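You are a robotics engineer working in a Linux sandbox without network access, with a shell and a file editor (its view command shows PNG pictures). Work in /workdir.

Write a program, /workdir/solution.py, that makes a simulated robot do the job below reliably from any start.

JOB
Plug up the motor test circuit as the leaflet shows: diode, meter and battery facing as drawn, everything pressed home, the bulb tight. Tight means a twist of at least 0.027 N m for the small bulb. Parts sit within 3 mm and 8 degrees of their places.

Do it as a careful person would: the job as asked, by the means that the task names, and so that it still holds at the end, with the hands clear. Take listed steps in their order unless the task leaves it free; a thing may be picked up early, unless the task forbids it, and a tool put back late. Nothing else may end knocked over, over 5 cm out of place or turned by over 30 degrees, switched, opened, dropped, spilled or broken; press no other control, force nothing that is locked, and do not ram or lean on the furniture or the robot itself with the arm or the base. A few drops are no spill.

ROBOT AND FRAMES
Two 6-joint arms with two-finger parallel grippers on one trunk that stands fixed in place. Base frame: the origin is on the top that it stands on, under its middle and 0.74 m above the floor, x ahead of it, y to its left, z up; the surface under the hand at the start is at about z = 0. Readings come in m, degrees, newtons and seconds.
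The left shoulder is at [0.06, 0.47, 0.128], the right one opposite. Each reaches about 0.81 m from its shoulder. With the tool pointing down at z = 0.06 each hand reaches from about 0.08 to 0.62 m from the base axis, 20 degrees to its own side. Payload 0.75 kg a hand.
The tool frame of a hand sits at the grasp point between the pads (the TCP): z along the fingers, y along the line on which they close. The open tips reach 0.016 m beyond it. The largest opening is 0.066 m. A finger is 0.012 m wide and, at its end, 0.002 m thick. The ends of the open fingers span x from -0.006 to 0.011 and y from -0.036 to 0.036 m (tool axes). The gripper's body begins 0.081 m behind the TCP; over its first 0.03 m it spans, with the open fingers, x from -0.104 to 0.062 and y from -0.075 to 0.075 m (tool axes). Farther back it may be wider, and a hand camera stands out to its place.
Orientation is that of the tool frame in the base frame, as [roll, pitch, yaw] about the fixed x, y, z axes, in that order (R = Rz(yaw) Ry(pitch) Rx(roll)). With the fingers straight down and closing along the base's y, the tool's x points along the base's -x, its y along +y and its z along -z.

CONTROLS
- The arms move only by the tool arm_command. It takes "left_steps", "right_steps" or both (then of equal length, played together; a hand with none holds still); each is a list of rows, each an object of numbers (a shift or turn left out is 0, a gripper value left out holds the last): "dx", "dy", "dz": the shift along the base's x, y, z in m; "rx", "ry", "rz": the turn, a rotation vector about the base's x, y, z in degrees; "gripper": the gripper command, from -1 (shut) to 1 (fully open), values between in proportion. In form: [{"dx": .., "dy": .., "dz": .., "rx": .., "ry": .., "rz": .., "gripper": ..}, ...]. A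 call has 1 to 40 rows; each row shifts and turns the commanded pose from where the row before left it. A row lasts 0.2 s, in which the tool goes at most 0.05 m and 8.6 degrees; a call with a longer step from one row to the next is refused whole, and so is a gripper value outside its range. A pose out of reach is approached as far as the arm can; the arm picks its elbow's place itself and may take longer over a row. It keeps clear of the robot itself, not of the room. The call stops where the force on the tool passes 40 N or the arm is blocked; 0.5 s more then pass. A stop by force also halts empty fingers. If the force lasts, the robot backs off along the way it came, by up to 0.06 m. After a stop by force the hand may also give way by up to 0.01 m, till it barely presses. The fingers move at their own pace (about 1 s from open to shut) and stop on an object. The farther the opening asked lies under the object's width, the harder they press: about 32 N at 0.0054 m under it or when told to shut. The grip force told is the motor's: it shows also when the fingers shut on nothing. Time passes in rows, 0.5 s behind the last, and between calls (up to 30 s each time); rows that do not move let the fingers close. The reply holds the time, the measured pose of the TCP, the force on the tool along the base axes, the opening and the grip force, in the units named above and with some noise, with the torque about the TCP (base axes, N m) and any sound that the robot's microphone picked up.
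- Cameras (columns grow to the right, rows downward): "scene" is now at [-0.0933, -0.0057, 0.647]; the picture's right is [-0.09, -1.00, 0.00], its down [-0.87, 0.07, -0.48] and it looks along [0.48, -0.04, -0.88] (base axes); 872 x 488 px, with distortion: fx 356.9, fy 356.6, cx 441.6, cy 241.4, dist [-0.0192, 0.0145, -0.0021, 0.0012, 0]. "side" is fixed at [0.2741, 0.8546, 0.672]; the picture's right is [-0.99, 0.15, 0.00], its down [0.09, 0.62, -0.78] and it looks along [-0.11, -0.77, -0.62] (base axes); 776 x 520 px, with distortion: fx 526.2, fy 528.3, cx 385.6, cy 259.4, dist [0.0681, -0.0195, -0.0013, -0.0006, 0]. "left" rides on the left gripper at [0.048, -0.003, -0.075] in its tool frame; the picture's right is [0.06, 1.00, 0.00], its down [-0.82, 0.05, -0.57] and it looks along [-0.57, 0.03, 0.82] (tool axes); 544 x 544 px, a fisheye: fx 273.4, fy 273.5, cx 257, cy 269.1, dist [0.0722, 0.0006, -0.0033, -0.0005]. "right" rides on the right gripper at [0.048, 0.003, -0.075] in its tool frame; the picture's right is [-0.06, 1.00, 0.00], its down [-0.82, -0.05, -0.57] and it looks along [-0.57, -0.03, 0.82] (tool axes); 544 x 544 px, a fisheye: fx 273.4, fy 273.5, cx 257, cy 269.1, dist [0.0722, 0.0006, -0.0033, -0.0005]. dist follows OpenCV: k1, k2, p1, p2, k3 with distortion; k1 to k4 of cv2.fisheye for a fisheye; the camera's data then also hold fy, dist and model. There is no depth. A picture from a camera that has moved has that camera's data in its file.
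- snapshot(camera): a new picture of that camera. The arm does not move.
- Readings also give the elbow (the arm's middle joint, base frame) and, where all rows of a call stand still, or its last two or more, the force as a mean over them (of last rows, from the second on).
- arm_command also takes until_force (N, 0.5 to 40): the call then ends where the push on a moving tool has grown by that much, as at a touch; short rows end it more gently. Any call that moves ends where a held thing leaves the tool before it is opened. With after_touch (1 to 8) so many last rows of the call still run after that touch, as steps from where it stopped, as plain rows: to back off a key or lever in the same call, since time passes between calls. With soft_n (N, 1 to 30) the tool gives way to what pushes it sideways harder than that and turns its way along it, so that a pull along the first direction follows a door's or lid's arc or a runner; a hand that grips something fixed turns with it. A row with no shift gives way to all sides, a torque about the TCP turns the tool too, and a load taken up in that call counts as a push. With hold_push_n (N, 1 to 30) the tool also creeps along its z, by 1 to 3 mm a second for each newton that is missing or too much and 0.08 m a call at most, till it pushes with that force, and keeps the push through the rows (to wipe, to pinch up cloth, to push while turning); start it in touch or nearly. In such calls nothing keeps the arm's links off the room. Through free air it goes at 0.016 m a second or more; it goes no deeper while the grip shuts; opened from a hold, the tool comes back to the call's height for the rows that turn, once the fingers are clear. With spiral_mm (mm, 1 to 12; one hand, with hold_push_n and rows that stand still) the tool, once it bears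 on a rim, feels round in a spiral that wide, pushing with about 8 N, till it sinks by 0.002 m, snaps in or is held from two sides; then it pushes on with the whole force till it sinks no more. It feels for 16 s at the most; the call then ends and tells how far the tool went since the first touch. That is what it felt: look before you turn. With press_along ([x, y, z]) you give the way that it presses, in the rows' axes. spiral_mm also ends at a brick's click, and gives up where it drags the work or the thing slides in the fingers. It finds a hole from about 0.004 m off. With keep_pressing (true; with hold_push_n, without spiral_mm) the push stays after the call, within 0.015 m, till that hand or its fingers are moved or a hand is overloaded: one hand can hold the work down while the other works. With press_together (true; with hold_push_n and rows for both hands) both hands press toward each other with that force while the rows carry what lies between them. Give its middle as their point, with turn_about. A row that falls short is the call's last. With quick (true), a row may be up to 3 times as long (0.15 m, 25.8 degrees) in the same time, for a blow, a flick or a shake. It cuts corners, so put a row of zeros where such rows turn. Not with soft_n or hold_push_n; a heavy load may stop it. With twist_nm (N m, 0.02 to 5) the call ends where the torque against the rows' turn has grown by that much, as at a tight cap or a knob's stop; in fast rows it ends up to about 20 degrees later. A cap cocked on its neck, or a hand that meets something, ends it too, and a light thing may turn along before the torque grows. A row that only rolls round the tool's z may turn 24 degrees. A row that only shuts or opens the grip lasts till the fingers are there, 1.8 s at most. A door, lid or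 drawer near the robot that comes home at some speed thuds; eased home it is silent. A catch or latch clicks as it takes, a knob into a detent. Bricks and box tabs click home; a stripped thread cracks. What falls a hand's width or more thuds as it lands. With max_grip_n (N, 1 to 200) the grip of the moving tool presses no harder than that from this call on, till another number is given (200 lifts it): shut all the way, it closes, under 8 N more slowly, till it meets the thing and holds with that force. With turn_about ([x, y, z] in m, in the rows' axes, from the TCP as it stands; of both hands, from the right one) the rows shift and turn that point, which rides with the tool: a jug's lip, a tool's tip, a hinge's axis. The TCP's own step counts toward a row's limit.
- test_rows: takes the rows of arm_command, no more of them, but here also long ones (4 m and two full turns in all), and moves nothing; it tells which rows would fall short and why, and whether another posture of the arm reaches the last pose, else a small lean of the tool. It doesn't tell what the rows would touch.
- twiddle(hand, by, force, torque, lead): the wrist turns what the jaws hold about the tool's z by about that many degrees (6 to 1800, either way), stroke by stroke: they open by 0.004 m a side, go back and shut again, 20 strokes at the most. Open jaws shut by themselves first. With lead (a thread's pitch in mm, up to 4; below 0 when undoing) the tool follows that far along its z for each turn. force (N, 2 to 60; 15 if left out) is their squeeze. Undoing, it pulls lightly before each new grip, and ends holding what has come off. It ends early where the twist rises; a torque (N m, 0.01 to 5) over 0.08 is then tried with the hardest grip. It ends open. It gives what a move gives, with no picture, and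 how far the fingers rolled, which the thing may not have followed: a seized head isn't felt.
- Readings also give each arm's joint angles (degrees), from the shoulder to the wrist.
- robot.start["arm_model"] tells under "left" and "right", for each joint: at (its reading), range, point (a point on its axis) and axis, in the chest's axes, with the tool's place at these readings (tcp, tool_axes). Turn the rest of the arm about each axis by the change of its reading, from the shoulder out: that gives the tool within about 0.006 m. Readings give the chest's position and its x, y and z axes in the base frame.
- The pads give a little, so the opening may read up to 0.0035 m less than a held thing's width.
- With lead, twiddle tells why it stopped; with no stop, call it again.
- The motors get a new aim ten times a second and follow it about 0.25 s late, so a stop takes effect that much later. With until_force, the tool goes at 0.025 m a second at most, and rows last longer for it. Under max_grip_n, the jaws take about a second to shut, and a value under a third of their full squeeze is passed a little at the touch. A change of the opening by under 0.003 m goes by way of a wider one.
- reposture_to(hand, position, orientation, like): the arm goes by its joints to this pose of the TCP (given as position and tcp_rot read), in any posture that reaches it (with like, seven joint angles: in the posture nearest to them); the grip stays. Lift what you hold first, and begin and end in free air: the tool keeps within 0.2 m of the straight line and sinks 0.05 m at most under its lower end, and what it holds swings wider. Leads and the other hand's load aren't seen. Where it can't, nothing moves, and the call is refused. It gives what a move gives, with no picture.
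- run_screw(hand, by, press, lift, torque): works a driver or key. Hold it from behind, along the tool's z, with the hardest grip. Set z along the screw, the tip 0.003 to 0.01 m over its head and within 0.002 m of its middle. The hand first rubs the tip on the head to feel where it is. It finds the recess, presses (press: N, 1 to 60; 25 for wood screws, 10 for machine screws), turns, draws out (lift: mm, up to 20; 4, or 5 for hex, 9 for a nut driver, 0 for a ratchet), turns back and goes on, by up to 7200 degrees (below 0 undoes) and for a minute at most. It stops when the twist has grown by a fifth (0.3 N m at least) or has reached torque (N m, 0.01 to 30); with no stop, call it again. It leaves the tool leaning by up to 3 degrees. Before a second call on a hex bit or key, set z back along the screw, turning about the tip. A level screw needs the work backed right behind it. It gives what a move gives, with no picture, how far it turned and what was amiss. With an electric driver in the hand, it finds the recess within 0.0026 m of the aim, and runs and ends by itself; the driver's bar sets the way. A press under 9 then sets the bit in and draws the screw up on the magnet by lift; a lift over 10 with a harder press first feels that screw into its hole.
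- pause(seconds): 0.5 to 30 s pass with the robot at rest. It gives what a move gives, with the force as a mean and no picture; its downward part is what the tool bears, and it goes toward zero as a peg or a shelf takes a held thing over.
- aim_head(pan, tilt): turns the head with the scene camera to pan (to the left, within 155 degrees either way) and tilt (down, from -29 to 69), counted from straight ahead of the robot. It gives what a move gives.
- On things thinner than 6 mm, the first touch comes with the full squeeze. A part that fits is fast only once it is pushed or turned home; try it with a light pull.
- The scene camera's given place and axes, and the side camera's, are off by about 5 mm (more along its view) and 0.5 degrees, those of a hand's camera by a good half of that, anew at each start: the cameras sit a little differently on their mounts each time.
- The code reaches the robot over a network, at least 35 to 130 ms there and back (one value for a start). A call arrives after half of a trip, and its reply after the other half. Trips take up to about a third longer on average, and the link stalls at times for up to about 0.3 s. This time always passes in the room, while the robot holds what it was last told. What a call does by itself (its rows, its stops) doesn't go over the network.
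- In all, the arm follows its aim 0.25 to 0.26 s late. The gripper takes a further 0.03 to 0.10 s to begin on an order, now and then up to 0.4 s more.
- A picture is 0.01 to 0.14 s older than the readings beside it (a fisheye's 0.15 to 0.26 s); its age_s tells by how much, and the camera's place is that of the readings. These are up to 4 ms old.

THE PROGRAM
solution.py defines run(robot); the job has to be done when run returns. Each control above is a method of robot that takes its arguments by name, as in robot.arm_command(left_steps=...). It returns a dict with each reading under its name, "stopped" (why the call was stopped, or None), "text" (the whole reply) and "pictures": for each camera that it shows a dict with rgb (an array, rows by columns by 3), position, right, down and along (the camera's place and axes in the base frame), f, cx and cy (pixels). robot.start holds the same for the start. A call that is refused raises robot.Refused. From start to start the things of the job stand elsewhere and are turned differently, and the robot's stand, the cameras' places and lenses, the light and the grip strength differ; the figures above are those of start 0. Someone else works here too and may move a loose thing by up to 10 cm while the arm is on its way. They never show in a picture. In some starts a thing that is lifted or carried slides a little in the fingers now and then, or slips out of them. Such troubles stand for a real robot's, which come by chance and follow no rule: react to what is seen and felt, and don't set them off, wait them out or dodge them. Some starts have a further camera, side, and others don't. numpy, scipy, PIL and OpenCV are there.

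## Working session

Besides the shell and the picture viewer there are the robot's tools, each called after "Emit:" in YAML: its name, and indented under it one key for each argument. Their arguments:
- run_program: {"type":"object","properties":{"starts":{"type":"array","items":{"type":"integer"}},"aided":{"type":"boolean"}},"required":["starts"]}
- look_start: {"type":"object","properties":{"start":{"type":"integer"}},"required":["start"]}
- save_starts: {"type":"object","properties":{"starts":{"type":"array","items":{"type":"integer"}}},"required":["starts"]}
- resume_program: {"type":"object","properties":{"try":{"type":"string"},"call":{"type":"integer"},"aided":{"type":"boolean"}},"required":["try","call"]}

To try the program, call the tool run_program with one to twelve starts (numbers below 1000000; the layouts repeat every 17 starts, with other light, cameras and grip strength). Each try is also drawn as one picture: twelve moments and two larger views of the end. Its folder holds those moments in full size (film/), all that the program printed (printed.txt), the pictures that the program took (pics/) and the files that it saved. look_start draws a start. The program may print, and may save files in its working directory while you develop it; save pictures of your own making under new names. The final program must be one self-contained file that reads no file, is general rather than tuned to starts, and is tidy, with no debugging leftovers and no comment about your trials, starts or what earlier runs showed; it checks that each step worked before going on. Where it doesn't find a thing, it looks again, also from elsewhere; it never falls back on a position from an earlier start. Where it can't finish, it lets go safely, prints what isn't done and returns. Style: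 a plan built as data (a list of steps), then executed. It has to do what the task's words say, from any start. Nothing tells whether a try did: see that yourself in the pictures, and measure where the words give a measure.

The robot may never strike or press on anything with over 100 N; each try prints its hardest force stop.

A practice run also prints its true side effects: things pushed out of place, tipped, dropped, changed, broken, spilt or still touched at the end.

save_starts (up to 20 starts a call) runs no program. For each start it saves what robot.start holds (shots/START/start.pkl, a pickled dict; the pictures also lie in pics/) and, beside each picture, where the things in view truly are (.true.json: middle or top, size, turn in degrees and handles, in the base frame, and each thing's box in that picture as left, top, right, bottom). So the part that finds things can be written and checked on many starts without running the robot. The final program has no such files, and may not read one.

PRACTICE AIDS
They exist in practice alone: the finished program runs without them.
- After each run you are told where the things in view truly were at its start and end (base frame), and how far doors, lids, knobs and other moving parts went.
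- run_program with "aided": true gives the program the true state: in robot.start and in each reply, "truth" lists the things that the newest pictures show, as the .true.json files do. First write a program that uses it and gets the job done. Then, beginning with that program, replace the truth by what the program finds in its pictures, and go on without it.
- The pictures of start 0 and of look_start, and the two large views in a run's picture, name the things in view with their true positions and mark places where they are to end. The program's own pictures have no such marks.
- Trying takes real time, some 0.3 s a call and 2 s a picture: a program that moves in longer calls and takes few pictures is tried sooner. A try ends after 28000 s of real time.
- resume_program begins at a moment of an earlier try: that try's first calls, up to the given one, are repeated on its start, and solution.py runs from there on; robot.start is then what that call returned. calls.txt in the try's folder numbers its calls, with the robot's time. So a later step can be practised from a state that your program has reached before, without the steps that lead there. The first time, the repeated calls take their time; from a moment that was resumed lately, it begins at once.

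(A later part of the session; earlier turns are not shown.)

View /workdir/v/a.png

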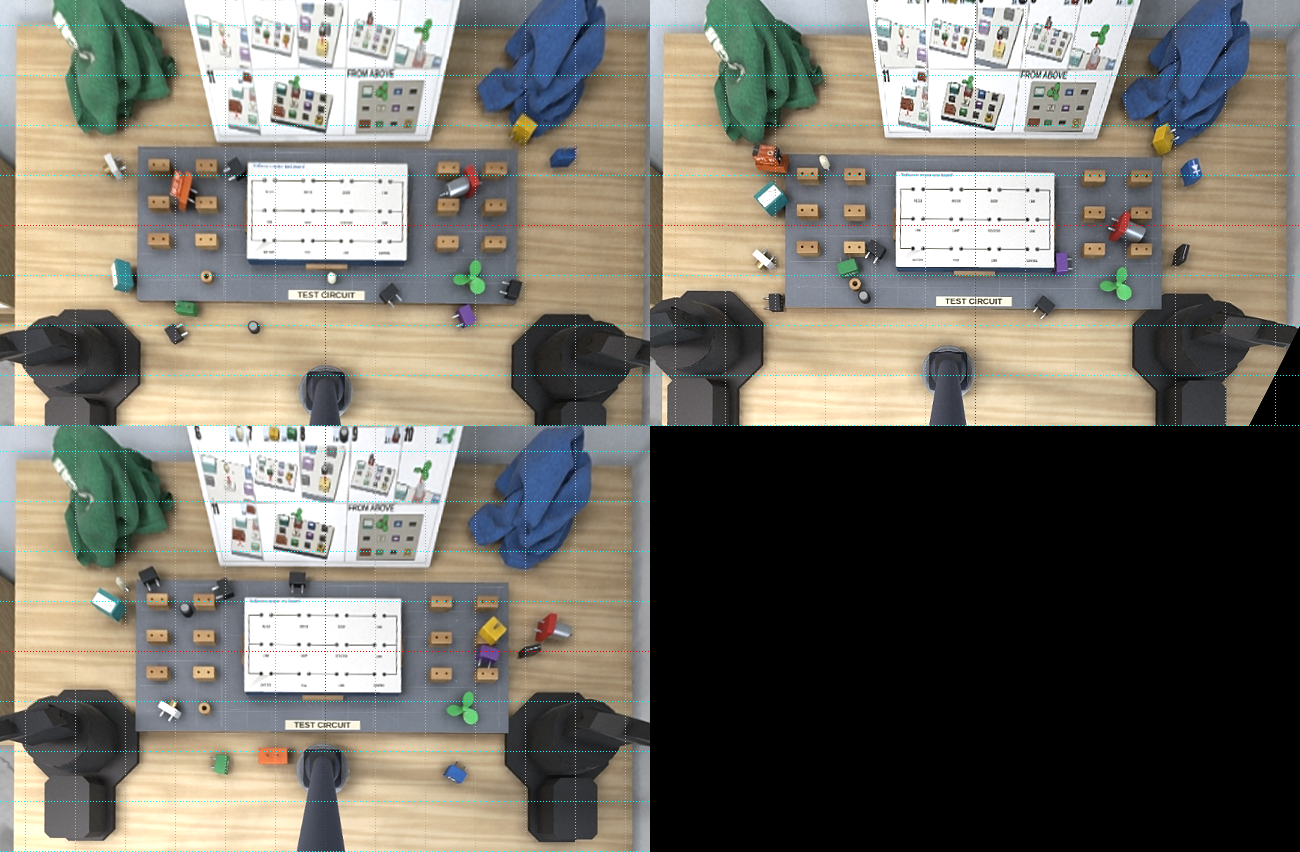

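```bash
cd /workdir/dev; ls; wc -l src/*; cat build.py; cat src/10_head.py src/20_body.py
```

```text
__pycache__
basic.py
bd0.py
boot.py
build.py
cal0.py
cal1.py
cam0.py
crops.py
drv.py
ds.py
ev1.py
kin.py
resid.py
sol.py
src
  103 src/10_head.py
  156 src/20_body.py
   91 src/30_parts.py
   19 src/35_hand.py
  370 src/40_vision.py
  739 total
import glob,sys
src=''.join(open(f).read() for f in sorted(glob.glob('/workdir/dev/src/*.py'))).rstrip()+'\n'
open('/workdir/dev/sol.py','w').write(src)
if len(sys.argv)>1:open('/workdir/solution.py','w').write(src)
"""Plugs up the motor test circuit in the order of its leaflet.

The arms are first calibrated against the sockets of the board.  Each part is then found by
its colour, measured by fitting its model to pictures of the hand cameras, picked up, passed
from hand to hand until it is held the right way up, set in its place and pressed home.
Poses are 4 x 4 matrices in the bench frame: the table top under the middle of the board,
x ahead, y to the left, z up.  Lengths are in metres, those of the models in millimetres.
"""
import heapq
import itertools
from dataclasses import dataclass, field
from functools import cached_property

import cv2
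import numpy as np
from scipy.ndimage import gaussian_filter
from scipy.optimize import least_squares
from scipy.spatial import ConvexHull
from scipy.spatial.transform import Rotation

MM = 0.001
DEG = np.pi / 180
HANDS = ("left", "right")
OTHER = {"left": "right", "right": "left"}
X, Y, Z = np.eye(3)


class Setback(Exception):
    """Something did not go as meant; the step can be begun again."""


# ---------------------------------------------------------------- poses

def turn(vector):
    return cv2.Rodrigues(np.asarray(vector, float))[0]


def turn_vector(rotation):
    return Rotation.from_matrix(rotation[:3, :3]).as_rotvec()


def pose(rotation=np.eye(3), place=(0, 0, 0)):
    matrix = np.eye(4)
    matrix[:3, :3], matrix[:3, 3] = rotation, place
    return matrix


def shift(place):
    return pose(place=place)


def inverse(matrix):
    return pose(matrix[:3, :3].T, -matrix[:3, :3].T @ matrix[:3, 3])


def apply(matrix, points):
    return points @ matrix[:3, :3].T + matrix[:3, 3]


def unit(vectors):
    return vectors / np.maximum(np.linalg.norm(vectors, axis=-1, keepdims=True), 1e-12)


def axes_from(z, y):
    """The rotation with this z axis, and its y axis as near to the given one as can be."""
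    z = unit(np.asarray(z, float))
    y = unit(y - z * (y @ z))
    return np.array([np.cross(y, z), y, z]).T


def nudge(vector):
    """The pose of a shift (first three numbers) and a turn (last three)."""
    return pose(turn(vector[3:]), vector[:3])


def as_vector(matrix):
    return np.r_[matrix[:3, 3], turn_vector(matrix)]


def angle(a, b):
    return np.arccos(np.clip((np.sum(a[:3, :3] * b[:3, :3]) - 1) / 2, -1, 1))


def distance(a, b):
    return np.linalg.norm(a[:3, 3] - b[:3, 3])


def between(a, b, share):
    rotation = turn(share * turn_vector(b[:3, :3] @ a[:3, :3].T)) @ a[:3, :3]
    return pose(rotation, a[:3, 3] + share * (b[:3, 3] - a[:3, 3]))


def sphere(count):
    """Directions spread evenly all round."""
    z = 1 - (2 * np.arange(count) + 1) / count
    around = np.arange(count) * np.pi * (3 - np.sqrt(5))
    return np.c_[np.sqrt(1 - z * z) * np.cos(around), np.sqrt(1 - z * z) * np.sin(around), z]


def lattice(*axes):
    return np.stack(np.meshgrid(*axes, indexing="ij"), -1).reshape(-1, len(axes))


# ---------------------------------------------------------------- solid models

@dataclass
class Piece:
    """A convex solid: a stack of rings of corners, anticlockwise and from the bottom up."""
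    rings: np.ndarray
    colour: str = ""
    bevel: float = 0.0


def prism(outline, bottom, top, colour="", bevel=0.0):
    rings = [[(x, y, z) for x, y in outline] for z in (bottom, top)]
    return Piece(np.array(rings, float) * MM, colour, bevel * MM)


def rectangle(length, width, x=0.0, y=0.0):
    return [(x + i * length / 2, y + j * width / 2) for i, j in ((-1, -1), (1, -1), (1, 1), (-1, 1))]


def box(length, width, bottom, top, colour="", x=0.0, y=0.0, bevel=0.0):
    return prism(rectangle(length, width, x, y), bottom, top, colour, bevel)


def lathe(profile, colour="", x=0.0, y=0.0, sides=16):
    around = (np.arange(sides) + 0.5) * 2 * np.pi / sides
    rings = [np.c_[x + r * np.cos(around), y + r * np.sin(around), np.full(sides, z)] for r, z in profile]
    return Piece(np.array(rings) * MM, colour)


def mark(outline, level, colour="white"):
    return prism(outline, level, level + 0.1, colour)


def moved(piece, matrix):
    return Piece(apply(matrix, piece.rings), piece.colour, piece.bevel)


SIGHTS = sphere(300)


class Body:
    """A union of convex pieces, with points strewn over its edges and faces."""

    def __init__(self, *pieces, spacing=1.5 * MM):
        self.pieces, self.spacing = pieces, spacing
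        self.faces = [(index, corners) for index, piece in enumerate(pieces) for corners in self.facets(piece)]
        normals = unit(np.array([np.cross(c, np.roll(c, -1, 0)).sum(0) for _, c in self.faces]))
        self.normals = normals
        self.levels = np.array([np.max(c @ n) for (_, c), n in zip(self.faces, normals)])
        self.firsts = np.searchsorted([index for index, _ in self.faces], np.arange(len(pieces)))
        self.corners = np.vstack([piece.rings.reshape(-1, 3) for piece in pieces])
        self.colours = np.array([piece.colour for piece in pieces] + [""])
        self.bevels = np.array([piece.bevel for piece in pieces])
        self.middle = (self.corners.min(0) + self.corners.max(0)) / 2
        self.radius = np.linalg.norm(self.corners - self.middle, axis=1).max()

    @staticmethod
    def facets(piece):
        rings = piece.rings
        yield rings[0, ::-1]
        yield rings[-1]
        for low, high in zip(rings, rings[1:]):
            for i in range(len(low)):
                yield np.array([low[i - 1], low[i], high[i], high[i - 1]])

    def gaps(self, points):
        """How far the points lie outside the body; below zero inside."""
        return np.maximum.reduceat(points @ self.normals.T - self.levels, self.firsts, axis=-1).min(-1)

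    def hits(self, eye, points, margin=0.0):
        """Where the rays from the eye enter each piece, as a share of the way to the points."""
        slopes = (points - eye) @ self.normals.T
        shares = (self.levels + margin - self.normals @ eye) / np.where(slopes == 0, 1e-12, slopes)
        enter = np.maximum.reduceat(np.where(slopes < 0, shares, -np.inf), self.firsts, axis=-1)
        leave = np.minimum.reduceat(np.where(slopes >= 0, shares, np.inf), self.firsts, axis=-1)
        return np.where((enter < leave) & (leave > 0), enter, np.inf)

    def first_piece(self, eye, points):
        """The piece that the eye sees in the direction of each point, or -1."""
        shares = self.hits(eye, points)
        return np.where(np.isfinite(shares.min(-1)), shares.argmin(-1), -1)

    @cached_property
    def edges(self):
        """Points on the edges: place, direction, the two faces' normals, piece and length."""
        waiting, rows = {}, []
        for (index, corners), normal in zip(self.faces, self.normals):
            for a, b in zip(corners, np.roll(corners, -1, 0)):
                other = waiting.pop((index, b.tobytes(), a.tobytes()), None)
                length = np.linalg.norm(b - a)
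                if other is None:
                    waiting[index, a.tobytes(), b.tobytes()] = normal
                elif length > 0.3 * MM:
                    count = max(1, round(length / self.spacing))
                    rows += [np.r_[a + (b - a) * (i + 0.5) / count, (b - a) / length, normal, other, index,
                                   length / count] for i in range(count)]
        rows = np.array(rows)
        return rows[:, 0:3], rows[:, 3:6], rows[:, 6:9], rows[:, 9:12], rows[:, 12].astype(int), rows[:, 13]

    def outline(self, eye):
        """The edges seen from the eye: points, outward directions, whether on a rim, lengths, colours."""
        points, along, first, second, piece, length = self.edges
        sight = unit(points - eye)
        facing = np.sum(first * sight, 1), np.sum(second * sight, 1)
        rim = (facing[0] < 0) != (facing[1] < 0)
        fold = (np.maximum(*facing) < -0.12) & (np.sum(first * second, 1) < 0.6)
        across = np.cross(along, sight)
        slant = np.linalg.norm(across, axis=1)
        keep = (rim | fold) & (slant > 0.3)
        points, piece, rim, ridge, length = (a[keep] for a in (points, piece, rim, first + second, length * slant))
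        out = unit(across[keep] * np.sum(across[keep] * ridge, 1, keepdims=True))
        bevel = self.bevels[piece, None]
        points = points + bevel * (np.where(rim[:, None], out, unit(ridge)) - 1.25 * ridge)
        inner, outer = (self.first_piece(eye, points + side * out) for side in (-0.45 * MM, 0.45 * MM + bevel))
        keep = (inner == piece) & np.where(rim, self.colours[outer] != self.colours[piece], outer == piece)
        return points[keep], out[keep], rim[keep], length[keep] / MM, self.colours[piece[keep]]

    @cached_property
    def skin(self):
        """Points on the open faces: place, normal, piece and area."""
        rows = []
        for index, piece in enumerate(self.pieces):
            fans = [(c[0], c[i], c[i + 1]) for j, c in self.faces if j == index for i in range(1, len(c) - 1)]
            a, b, c = np.array(fans).transpose(1, 0, 2)
            normals = np.cross(b - a, c - a)
            areas = np.linalg.norm(normals, axis=1) / 2
            count = int(np.clip(areas.sum() / (2 * self.spacing) ** 2, 24, 320))
            k = np.arange(count) + 0.5
            fan = np.searchsorted(np.cumsum(areas), k * areas.sum() / count)
            u, v = k * 0.754878 % 1, k * 0.569840 % 1
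            u, v = np.where(u + v > 1, [1 - u, 1 - v], [u, v])[..., None]
            places = a[fan] + u * (b - a)[fan] + v * (c - a)[fan]
            rows.append(np.c_[places, unit(normals[fan]), np.full(count, index), np.full(count, areas.sum() / count)])
        rows = np.vstack(rows)
        rows = rows[self.gaps(rows[:, :3] + 0.05 * MM * rows[:, 3:6]) > 0]
        return rows[:, 0:3], rows[:, 3:6], rows[:, 6].astype(int), rows[:, 7]

    @cached_property
    def exposure(self):
        """For each of the SIGHTS, the area that each point of the skin shows."""
        places, normals, _, areas = self.skin
        free = [self.hits(self.middle + 0.15 * d, places + 0.05 * MM * normals).min(1) > 0.9999 for d in SIGHTS]
        return (np.maximum(SIGHTS @ normals.T, 0) * areas / MM ** 2 * free).astype(np.float32)

    @cached_property
    def sketches(self):
        """For each of the SIGHTS, some points of the outline with outward directions and weights."""
        rows = []
        for direction in SIGHTS:
            points, out, rim, length, colour = self.outline(self.middle + 0.15 * direction)
            weight = np.cumsum(length * np.where(rim, 1, 0.5) * np.where(colour == "steel", 0.7, 1))
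            chosen = np.searchsorted(weight, (np.arange(80) + 0.5) * weight[-1] / 80)
            rows.append(np.c_[points[chosen], out[chosen], np.full(80, weight[-1] / 80)])
        return np.float32(rows)
```

```bash
cd /workdir/dev; cat src/30_parts.py src/35_hand.py
```

```text
# ---------------------------------------------------------------- the parts

@dataclass(eq=False)
class Kind:
    """A sort of part.  Its origin is in the middle of the face on which it sits, z up."""
    name: str
    body: Body
    core: np.ndarray
    symmetry: int = 2

    @property
    def colour(self):
        return self.body.pieces[0].colour

    @property
    def chief_colours(self):
        return {"meter": ("teal", "white"), "battery": ("orange", "label")}.get(self.name, (self.colour,))

    @property
    def girth(self):
        """The mean size of the first and chief piece."""
        return max(np.ptp(self.body.pieces[0].rings, axis=(0, 1)).mean(), self.body.radius * 0.7)

    @cached_property
    def attitudes(self):
        """Rotations that cover all ways in which the part can lie."""
        spins = np.arange(0, 360 / self.symmetry, 18) if self.symmetry else [0]
        return np.array([axes_from(d, Z) @ turn(spin * DEG * Z) for d in sphere(130) for spin in spins])

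    @cached_property
    def resting(self):
        """The rotations in which the part can lie on a level surface."""
        ups = [X, Z, -Z]
        if self.symmetry:
            hull = ConvexHull(self.body.corners)
            a, b, c = hull.points[hull.simplices].transpose(1, 0, 2)
            areas = np.linalg.norm(np.cross(b - a, c - a), axis=1) / 2
            ups += [-X, Y, -Y]
            for i in np.argsort(-areas):
                up = -hull.equations[i, :3]
                if areas[i] > 150 * MM ** 2 and abs(up[0]) < 0.1 and np.max(np.array(ups) @ up) < np.cos(4 * DEG):
                    ups.append(up)
        return np.array([turn(yaw * DEG * Z) @ axes_from(up, np.roll(up, 1) + 0.1).T
                         for up in ups for yaw in range(0, 360, 10 if self.symmetry or up[0] else 360)])


def plug(name, length, width, height, colour, *more, symmetry=2, core=None):
    pins = [lathe([(0.7, -13.8), (1.75, -11), (1.75, 0)], "steel", x=x, sides=10) for x in (-9.5, 9.5)]
    body = Body(box(length, width, 0, height, colour, bevel=0.8), *pins, *more)
    return Kind(name, body, (core or height / 2) * MM * Z, symmetry)


def blade(bearing):
    around = np.arange(14) * 2 * np.pi / 14
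    leaf = prism(np.c_[19.5 + 15.5 * np.cos(around), 11.5 * np.sin(around)], -0.4, 0.4, "lime")
    return moved(leaf, pose(turn(bearing * DEG * Z), (0, 0, 5 * MM)))


LINK = plug("link", 32, 14, 22, "black", mark(rectangle(26, 1.4), 22))
DIODE = plug("diode", 36, 20, 22, "blue", mark(rectangle(9, 1.8, x=-10.5), 22),
             mark([(-6, -6.5), (5, 0), (-6, 6.5)], 22), mark(rectangle(2.6, 13, x=6.3), 22),
             mark(rectangle(7.4, 1.8, x=11.3), 22), symmetry=1)
RESISTOR = plug("resistor", 36, 20, 22, "purple", mark(rectangle(16, 8), 22),
                mark(rectangle(7, 1.8, x=-11.5), 22), mark(rectangle(7, 1.8, x=11.5), 22))
FUSE = plug("fuse", 36, 20, 22, "green", mark(rectangle(30, 1.8), 22),
            *[mark(rectangle(16, 1.4, y=y), 22) for y in (-3.6, 3.6)],
            *[mark(rectangle(1.4, 5.8, x=x), 22) for x in (-7.3, 7.3)])
METER = plug("meter", 46, 34, 24, "teal", mark(rectangle(40.5, 21, y=3.7), 24), symmetry=1)
HOLDER = plug("bulb holder", 36, 20, 14, "white", lathe([(7, 14), (7, 26)], "brass"))
CONTROL = plug("speed control", 36, 30, 20, "yellow", lathe([(3, 20), (3, 29), (1.8, 32)], "steel", sides=12))
MOTOR = plug("motor", 38, 34, 14, "red", lathe([(14, 14), (14, 52)], "steel", sides=24),
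             lathe([(5, 52), (5, 54)], "steel", sides=12), lathe([(1, 54), (1, 66)], "steel", sides=8))
BATTERY = plug("battery", 56, 30, 12, "orange", box(45, 26, 12, 29, "label", x=-1.5, bevel=1.0),
               mark(rectangle(12.6, 24.6, x=-17.1), 29, "black"), mark(rectangle(2.4, 24.6, x=19.2), 29, "black"),
               lathe([(5.6, 29), (5.6, 29.1)], "cream", x=11.5, y=-4.2),
               *[box(3.4, 7, 17, 24, "steel", x=22.7, y=y) for y in (-6.3, 6.3)], symmetry=1, core=13)
BULB = Kind("bulb", Body(lathe([(7.5, 0), (7.7, 9), (6.6, 14.5), (3.2, 19)], "cream", sides=20),
                         lathe([(3, -9), (4.2, -7.5), (4.2, 0)], "steel", sides=12)), 9 * MM * Z, 0)
KNOB = Kind("knob", Body(lathe([(10.9, 0), (10.9, 13), (9.9, 15)], "black", sides=24),
                         lathe([(7.7, 15), (7.7, 15.1)], "steel", sides=24)), 7.5 * MM * Z, 0)
PROPELLER = Kind("propeller", Body(lathe([(5, 0), (5, 8.5), (3.5, 10.5)], "lime"), *map(blade, (0, 120, 240))),
                 5 * MM * Z, 3)

# ---------------------------------------------------------------- the bench

BOARD_TOP = 36 * MM
MAT_TOP = 12 * MM
FIXTURE = Body(box(290, 740, -20, 12, x=-13), box(180, 300, 0, 36), box(192, 84, 0, 26), box(60, 314, 0, 26),
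               *[box(22, 40, 0, 28, x=x, y=y) for x in (90, 20, -50) for y in (-320, -230, 230, 320)],
               lathe([(11, 0), (11, 26)], x=-120, y=230, sides=8), box(3000, 3000, -100, 0))

# ---------------------------------------------------------------- the hands

WIDEST = 66 * MM


def finger(side, opening):
    """One finger in the tool's frame: a wedge that grows from its tip."""
    sections = ((-55, -11, 26, 26), (-45, -10, 23, 24), (16, -3, 8.5, 2))
    rings = [[(x, opening / MM / 2 + y, z) for x, y in rectangle(high - low, thick, (low + high) / 2, thick / 2)]
             for z, low, high, thick in sections]
    root = box(46, 26, -81, -42, x=11, y=opening / MM / 2 + 13)
    pieces = [Piece(np.array(rings) * MM), root]
    return pieces if side > 0 else [Piece(p.rings[:, ::-1] * [1, -1, 1]) for p in pieces]


def fingers(opening):
    return Body(*finger(1, opening), *finger(-1, opening), spacing=2 * MM)
```

```bash
cd /workdir/dev; cat src/40_vision.py
```

```text
# ---------------------------------------------------------------- pictures

# Means of log(red / green), log(blue / green) and log(brightness / the board's), then the
# spreads in saturation, in hue and in brightness.
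COLOURS = {
    "black": ((0.015, -0.01, -1.14), (0.08, 0.025, 0.23)),
    "white": ((0.005, -0.01, -0.03), (0.05, 0.02, 0.27)),
    "steel": ((0.005, -0.01, -0.45), (0.1, 0.04, 0.36)),
    "brass": ((0.12, -0.33, -0.52), (0.08, 0.03, 0.36)),
    "cream": ((0.03, -0.12, -0.17), (0.04, 0.018, 0.26)),
    "blue": ((-0.3, 0.36, -0.85), (0.16, 0.04, 0.26)),
    "purple": ((0.21, 0.42, -0.8), (0.13, 0.04, 0.3)),
    "green": ((-0.44, -0.33, -0.75), (0.15, 0.06, 0.24)),
    "lime": ((-0.55, -0.46, -0.58), (0.11, 0.035, 0.22)),
    "teal": ((-0.47, 0.0, -0.65), (0.16, 0.05, 0.24)),
    "yellow": ((0.18, -0.82, -0.58), (0.18, 0.04, 0.25)),
    "red": ((0.68, -0.06, -0.96), (0.18, 0.06, 0.3)),
    "orange": ((0.54, -0.39, -0.6), (0.13, 0.04, 0.24)),
    "label": ((0.49, -0.38, -0.54), (0.28, 0.07, 0.3)),
}


def tones(rgb):
    red, green, blue = np.log(np.moveaxis(rgb, -1, 0) + 0.07)
    return np.stack([red - green, blue - green, np.log(rgb.mean(-1) + 0.07)], -1)


def density(tone, colour):
    mean, spread = (np.float32(v) for v in COLOURS[colour])
    c, s = unit(mean[:2])
    squares = np.sum(((tone - mean) @ np.float32([[c, -s, 0], [s, c, 0], [0, 0, 1]]) / spread) ** 2, -1)
    return (1 + squares / 8) ** -5.5 / (14 * spread.prod())


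def sample(image, places):
    """The image's values at these (column, row) places."""
    rows = np.float32(places).reshape(len(places), -1, 2)
    return cv2.remap(image, rows, None, cv2.INTER_LINEAR).reshape(places.shape[:-1] + image.shape[2:])


class View:
    """A picture, the pose of its camera and the bodies that may be in the way of it."""

    def __init__(self, picture, camera, white, blockers=(), slack=0.7 * MM):
        self.rgb, self.camera, self.white = picture["rgb"], camera, np.float32(white)
        self.blockers, self.slack = blockers, slack
        self.focus = np.array([picture["f"], picture.get("fy", picture["f"])])
        self.centre = np.array([picture["cx"], picture["cy"]])
        self.bend = np.r_[picture.get("dist", ()), np.zeros(5)]
        self.fisheye = picture.get("model") == "fisheye"

    @property
    def eye(self):
        return self.camera[:3, 3]

    def pixels(self, points):
        x, y, z = np.moveaxis(apply(inverse(self.camera), points), -1, 0)
        k = self.bend
        if self.fisheye:
            radius = np.maximum(np.hypot(x, y), 1e-9)
            off = np.arctan2(radius, z)
            gain = off * np.polyval([k[3], k[2], k[1], k[0], 1], off * off) / radius
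            u, v = x * gain, y * gain
        else:
            x, y = x / np.maximum(z, 1e-3), y / np.maximum(z, 1e-3)
            square = x * x + y * y
            gain = np.polyval([k[4], k[1], k[0], 1], square)
            u = x * gain + 2 * k[2] * x * y + k[3] * (square + 2 * x * x)
            v = y * gain + 2 * k[3] * x * y + k[2] * (square + 2 * y * y)
        return np.stack([u, v], -1) * self.focus + self.centre

    def shows(self, points, margin=1.0 * MM):
        """Whether the points lie in the picture with nothing known in front of them."""
        pixels = self.pixels(points)
        free = np.all((pixels > 3) & (pixels < np.array(self.rgb.shape[1::-1]) - 4), -1)
        if self.fisheye:
            free &= np.linalg.norm(pixels - self.centre, axis=-1) < 0.98 * self.focus[0]
        for body, place in self.blockers:
            local = inverse(place)
            free &= body.hits(apply(local, self.eye), apply(local, points), margin).min(-1) > 1
        return free

    def colours(self, points):
        """The colours seen at a grid of points, the board's white being 1."""
        return cv2.remap(self.rgb, self.pixels(points).astype(np.float32), None, cv2.INTER_CUBIC) / self.white

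    def grid_shows(self, points, stride, margin=2 * MM):
        free = self.shows(points[stride // 2::stride, stride // 2::stride], margin).astype(np.uint8)
        return cv2.resize(free, points.shape[1::-1], interpolation=cv2.INTER_NEAREST) > 0


class Patch:
    """The part of a view round a point, as a plain camera aimed at that point would show it."""
    PITCH = 0.33 * MM

    def __init__(self, view, point, radius):
        self.view = view
        self.frame = pose(axes_from(point - view.eye, view.camera[:3, 1]), view.eye)
        depth = np.linalg.norm(point - view.eye)
        self.focus = depth / self.PITCH
        self.half = int((radius + 22 * MM) / self.PITCH)
        steps = np.arange(-self.half, self.half + 1) * self.PITCH
        across, down = np.meshgrid(steps, steps)
        points = apply(self.frame, np.stack([across, down, np.full_like(down, depth)], -1))
        rgb = view.colours(points)
        self.light = cv2.GaussianBlur(rgb ** 2.2, (0, 0), 0.7)
        self.free = view.grid_shows(points, 5)
        self.tone = tones(cv2.GaussianBlur(rgb, (0, 0), 1.0))
        self.usual = self.background(self.free & (np.hypot(across, down) > radius + 3 * MM))
        self.known = {}

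    def background(self, around):
        """How common each pixel's colour is in the surroundings."""
        low, step, count = np.array([-1.1, -1.3, -2.2]), np.array([0.04, 0.04, 0.06]), 56
        cells = np.clip((self.tone - low) / step, 0, count - 1).astype(int) @ [count * count, count, 1]
        tally = np.bincount(cells[around], minlength=count ** 3).reshape((count,) * 3).astype(np.float32)
        tally = gaussian_filter(tally, 0.7) / max(around.sum(), 1) / step.prod()
        return tally.ravel()[cells].astype(np.float32) + 0.3

    def odds(self, colour):
        """For each pixel, the log odds that it shows this colour and not the surroundings."""
        if colour not in self.known:
            odds = np.log(density(self.tone, colour) / self.usual + 0.05)
            self.known[colour] = (np.minimum(odds, 3) * self.free).astype(np.float32)
        return self.known[colour]

    @cached_property
    def edge_odds(self):
        """For eight directions, one image under the other: the log odds of an edge near each pixel."""
        light = cv2.GaussianBlur(self.light, (0, 0), 0.8)
        gx, gy = (cv2.Sobel(light, cv2.CV_32F, *order, scale=0.25) for order in ((1, 0), (0, 1)))
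        slope = np.sqrt(np.sum(gx * gx + gy * gy, -1))
        way = 0.5 * np.arctan2(2 * np.sum(gx * gy, -1), np.sum(gx * gx - gy * gy, -1))
        here = np.indices(slope.shape)[::-1].transpose(1, 2, 0)
        step = np.stack([np.cos(way), np.sin(way)], -1)
        peak = (slope >= sample(slope, here + step)) & (slope > sample(slope, here - step))
        contrast = slope / (2.6 * light.mean(-1) + 0.05)
        strength = peak * contrast ** 2 / (contrast ** 2 + 0.1 ** 2)
        near = [cv2.GaussianBlur(np.float32(strength * np.cos(way - k * np.pi / 8) ** 12), (0, 0), 2.6) for k in range(8)]
        return np.vstack([np.log(0.3 + 5 * np.minimum(6.5 * n, 1)) * self.free for n in near])

    def blobs(self, kind):
        """For each pixel, how much of the part's chief colours lies round it."""
        odds = np.maximum.reduce([self.odds(colour) for colour in kind.chief_colours])
        return cv2.GaussianBlur(np.clip(odds, -1, 2), (0, 0), kind.girth / 3 / self.PITCH)

    def pixels(self, local):
        return local[..., :2] * (float(self.focus) / local[..., 2:]) + self.half


# ---------------------------------------------------------------- measuring a part

def quick_scores(body, patches, rotations, places, moves=np.zeros((1, 3)), edges=True, stride=1):
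    """How well the body agrees with the pictures, for many poses and many shifts of each."""
    points, _, piece, _ = (a[::stride] for a in body.skin)
    colours = body.colours[piece]
    scores = np.zeros((len(rotations), len(moves)), np.float32)
    for patch in patches:
        toward = np.einsum("nji,nj->ni", rotations, patch.view.eye - places) - body.middle
        sight = np.argmax(toward @ SIGHTS.T, 1)
        local = inverse(patch.frame)
        turned, origins = np.float32(local[:3, :3] @ rotations).transpose(0, 2, 1), np.float32(apply(local, places))
        slides = np.float32(patch.pixels(origins.mean(0) + moves @ local[:3, :3].T) - patch.pixels(origins.mean(0)))
        pixels = patch.pixels(np.float32(points) @ turned + origins[:, None])
        areas = 0.06 * stride * body.exposure[sight, ::stride]
        layers = [(patch.odds(c), pixels[:, colours == c], areas[:, colours == c]) for c in set(colours)]
        if edges:
            sketch = body.sketches[sight]
            pixels = patch.pixels(sketch[..., :3] @ turned + origins[:, None])
            out = sketch[..., 3:6] @ turned
            pixels[..., 1] += np.round(np.arctan2(out[..., 1], out[..., 0]) * 8 / np.pi) % 8 * len(patch.free)
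            layers.append((patch.edge_odds, pixels, sketch[..., 6]))
        for image, pixels, weights in layers:
            for i, slide in enumerate(slides):
                scores[:, i] += np.einsum("ij,ij->i", sample(image, pixels + slide), weights)
    return scores / len(patches)


class Outline:
    """The edges that a body in a given pose shows in a patch, and the edges found near them."""

    def __init__(self, body, place, patch, offset, reach):
        self.patch = patch
        outline = body.outline(apply(inverse(place), patch.view.eye))
        shown = patch.view.shows(apply(place, outline[0]))
        self.points, out, self.rim, self.length, self.colour = (a[shown] for a in outline)
        if shown.any():
            self.search(place, out, offset, reach)

    def search(self, place, out, offset, reach):
        patch = self.patch
        local = inverse(patch.frame) @ place
        self.start = patch.pixels(apply(local, self.points)) + offset
        along = patch.pixels(apply(local, self.points + 0.3 * MM * out)) + offset - self.start
        self.normal = unit(along)
        steps = np.arange(-reach - 2, reach + 3)
        lines = self.start[:, None] + steps[:, None] * self.normal[:, None]
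        side = self.normal[:, None, ::-1] * [1, -1]
        light = sum(sample(patch.light, lines + k * side) for k in (-1.5, 0, 1.5)) / 3
        slope = np.linalg.norm(light[:, 2:] - light[:, :-2], axis=-1)
        before, here, after = slope[:, :-2], slope[:, 1:-1], slope[:, 2:]
        peak = (here >= before) & (here > after)
        self.places = steps[2:-2] + peak * (before - after) / np.minimum(2 * (before - 2 * here + after), -1e-9)
        contrast = here / (2.6 * light[:, 2:-2].mean(-1) + 0.05)
        self.strength = peak * contrast ** 2 / (contrast ** 2 + np.where(self.rim, 0.12, 0.08)[:, None] ** 2)
        for colour in set(self.colour):
            these = self.colour == colour
            chance = 1 / (1 + np.exp(-sample(patch.odds(colour), lines[these])))
            inside, outside = chance[:, :-4], chance[:, 4:]
            fitting = np.where(self.rim[these, None], (0.15 + inside) * (1.3 - outside), inside * outside)
            self.strength[these] *= np.minimum(fitting, 1) if colour not in ("steel", "label") else 0.3 + 0.5 * fitting

    def misses(self, place, offset):
        """How far each edge found lies from the body's edge, in pixels, and the body's points."""
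        seen = apply(inverse(self.patch.frame) @ place, self.points)
        now = np.sum((self.patch.pixels(seen) + offset - self.start) * self.normal, 1)
        return self.places - now[:, None], seen

    def pull(self, place, offset, blur, pivot):
        """Rows of the least squares problem in a shift and a turn about the pivot."""
        misses, seen = self.misses(place, offset)
        weights = self.strength * np.exp(-0.5 * (misses / blur) ** 2)
        total = weights.sum(1)
        target = (weights * misses).sum(1) / (total + 1e-9)
        gradient = np.c_[self.normal, -np.sum(self.normal * seen[:, :2], 1) / seen[:, 2]]
        gradient = (gradient * self.patch.focus / seen[:, 2:]) @ self.patch.frame[:3, :3].T
        rows = np.c_[gradient, np.cross(apply(place, self.points) - pivot, gradient), self.normal]
        return rows, target, total / (total + 0.15) * self.length * np.where(self.rim, 1, 0.5) / (blur ** 2 * 2)

    def support(self, place, offset):
        """The log odds that these edges are there, and the share of the outline that was found."""
        misses, _ = self.misses(place, offset)
        found = np.max(self.strength * np.exp(-0.5 * (misses / 1.3) ** 2), 1)
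        floor = np.where(self.rim & ~np.isin(self.colour, ("steel", "label")), 0.25, 0.6)
        rim = self.length * self.rim
        return self.length @ np.log(floor + 5 * found), rim @ np.minimum(found / 0.3, 1), rim.sum()


@dataclass
class Fit:
    place: np.ndarray
    score: float = -np.inf
    share: float = 0.0
    length: float = 0.0


LOOSE = np.diag(np.r_[[1 / (8 * MM)] * 3, [1 / (25 * DEG)] * 3] ** 2)
COARSE = ((14, (6, 5, 4)), (9, (3.5, 3, 2.2)))
FINE = ((6, (2.2, 1.8, 1.4)), (4, (1.2, 1.0, 1.0)))


def fit_edges(kind, patches, place, stages=COARSE + FINE, belief=None):
    """Draws a pose onto the edges in the pictures.  A belief is a pose and its firmness."""
    body = kind.body
    expected, firmness = belief or (place, LOOSE)
    offsets = np.zeros((len(patches), 2))
    size = 6 + offsets.size
    outlines = []
    for reach, blurs in stages:
        outlines = [(i, Outline(body, place, patch, offsets[i], reach)) for i, patch in enumerate(patches)]
        outlines = [(i, outline) for i, outline in outlines if len(outline.points)]
        for blur in blurs:
            pivot = apply(place, kind.core)
            error = np.r_[apply(expected, kind.core) - pivot, turn_vector(expected @ inverse(place))]
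            normal, right = np.zeros((size, size)), np.zeros(size)
            normal[:6, :6], right[:6] = firmness, firmness @ error
            for i, patch in enumerate(patches):
                own = [6 + 2 * i, 7 + 2 * i]
                normal[own, own] = (Patch.PITCH / patch.view.slack) ** 2
                right[own] = -normal[own, own] * offsets[i]
            for i, outline in outlines:
                rows, target, weight = outline.pull(place, offsets[i], blur, pivot)
                own = np.r_[:6, 6 + 2 * i, 7 + 2 * i]
                normal[np.ix_(own, own)] += rows.T * weight @ rows
                right[own] += rows.T * weight @ target
            step = np.linalg.solve(normal, right)
            place = shift(pivot) @ nudge(step[:6]) @ shift(-pivot) @ place
            offsets += step[6:].reshape(-1, 2)
    if not outlines:
        return Fit(place)
    odds, found, length = np.sum([outline.support(place, offsets[i]) for i, outline in outlines], 0)
    strain = sum(np.sum((o * Patch.PITCH / p.view.slack) ** 2) for o, p in zip(offsets, patches))
    colours = quick_scores(body, patches, place[None, :3, :3], place[None, :3, 3], edges=False)[0, 0]
    return Fit(place, (odds - 2 * strain) / len(patches) + colours, found / max(length, 1), length / len(patches))


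def alike(kind, a, b, limit):
    """Whether two rotations differ by less than the limit, but for the part's symmetry."""
    if not kind.symmetry:
        return a[:3, 2] @ b[:3, 2] > np.cos(limit)
    return any(angle(a, b[:3, :3] @ turn(2 * np.pi * i / kind.symmetry * Z)) < limit for i in range(kind.symmetry))


def floor_cost(kind, place):
    """A penalty for a pose in which the part would sink into the bench or float above it."""
    gap = FIXTURE.gaps(apply(place, kind.body.corners)).min()
    return min(1.2 * max(abs(gap) / MM - 2, 0) ** 2, 60)


def floors_near(point):
    """The heights of the surfaces that a part near this point may lie on."""
    spots = point * [1, 1, 0] + lattice([-0.015, 0, 0.015], [-0.015, 0, 0.015], [0])
    return {round(1 - FIXTURE.hits(spot + Z, spot[None]).min(), 4) for spot in spots}


def best_shifts(kind, patches, rotations, places, moves):
    scores = quick_scores(kind.body, patches, rotations, places, moves, stride=3)
    return rotations, places + moves[scores.argmax(1)], scores.max(1)


def distinct(kind, rotations, places, scores, count):
    starts = []
    for i in np.argsort(-scores):
        if not any(alike(kind, rotations[i], start, 24 * DEG) for start in starts):
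            starts.append(pose(rotations[i], places[i]))
        if len(starts) == count:
            break
    return starts


def settled(kind, patches, fit):
    """The fit with the part flat on the bench, if the pictures allow that."""
    ups = kind.resting[:, 2]
    up = unit(fit.place[2, :3] * [1, 1, 0]) if not kind.symmetry and abs(fit.place[2, 2]) < 0.3 else \
        ups[np.argmax(ups @ fit.place[2, :3])]
    core = apply(fit.place, kind.core)
    flat = shift(core) @ pose(turn(np.cross(fit.place[:3, :3] @ up, Z))) @ shift(-core) @ fit.place
    gap = min((apply(flat, kind.body.corners)[:, 2].min() - floor for floor in floors_near(core)), key=abs)
    if up @ fit.place[2, :3] < np.cos(14 * DEG) or abs(gap) > 7 * MM:
        return fit
    flat = shift(-gap * Z) @ flat
    firmness = np.diag(1 / np.array([8 * MM, 8 * MM, 0.25 * MM, 0.3 * DEG, 0.3 * DEG, 25 * DEG]) ** 2)
    level = fit_edges(kind, patches, flat, COARSE[1:] + FINE, (flat, firmness))
    level.score += 20
    return max(fit, level, key=lambda f: f.score)


def search_pose(kind, views, point, spread=12 * MM):
    """The fits, best first, of a part that lies somewhere near this point in any attitude."""
    body, core = kind.body, kind.core
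    patches = [Patch(view, point, np.linalg.norm(body.corners - core, axis=1).max()) for view in views]
    steps = np.arange(-spread, spread + MM, 2 * MM)
    lowest = np.min(body.corners @ kind.resting[:, 2].T, 0)
    level = []
    for floor in floors_near(point):
        places = np.c_[point[:2] - (kind.resting @ core)[:, :2], floor - lowest]
        level.append(best_shifts(kind, patches, kind.resting, places, lattice(steps, steps, [0])))
    starts = distinct(kind, *map(np.concatenate, zip(*level)), 6)
    points = point + lattice(steps, steps, steps)
    points = points[FIXTURE.gaps(points) > 3 * MM]
    blob = points[np.argmax(sum(sample(p.blobs(kind), p.pixels(apply(inverse(p.frame), points))) for p in patches))]
    rotations, places = kind.attitudes, blob - kind.attitudes @ core
    for keep, step in ((500, 3.5 * MM), (150, 2.5 * MM), (None, 1.2 * MM)):
        moves = step * (lattice(*[[-1, 0, 1]] * 3) if len(rotations) < 600 else np.r_[np.eye(3), -np.eye(3), [0 * Z]])
        rotations, places, scores = best_shifts(kind, patches, rotations, places, moves)
        best = np.argsort(-scores)[:keep]
        rotations, places, scores = rotations[best], places[best], scores[best]
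    starts += distinct(kind, rotations, places, scores, 6)
    fits = [fit_edges(kind, patches, start, COARSE[1:] + FINE) for start in starts]
    best = max(fits, key=lambda fit: fit.score - floor_cost(kind, fit.place))
    quarters = [turn(k * 90 * DEG * axis) for axis in np.eye(3) for k in (1, 2, 3)]
    fits += [fit_edges(kind, patches, best.place @ shift(core) @ pose(q) @ shift(-core)) for q in quarters
             if not alike(kind, np.eye(3), q, DEG)]
    fits = sorted(fits, key=lambda fit: floor_cost(kind, fit.place) - fit.score)[:6]
    fits = [settled(kind, patches, fit) for fit in fits]
    for fit in fits:
        fit.score -= floor_cost(kind, fit.place)
    return sorted(fits, key=lambda fit: -fit.score)
```

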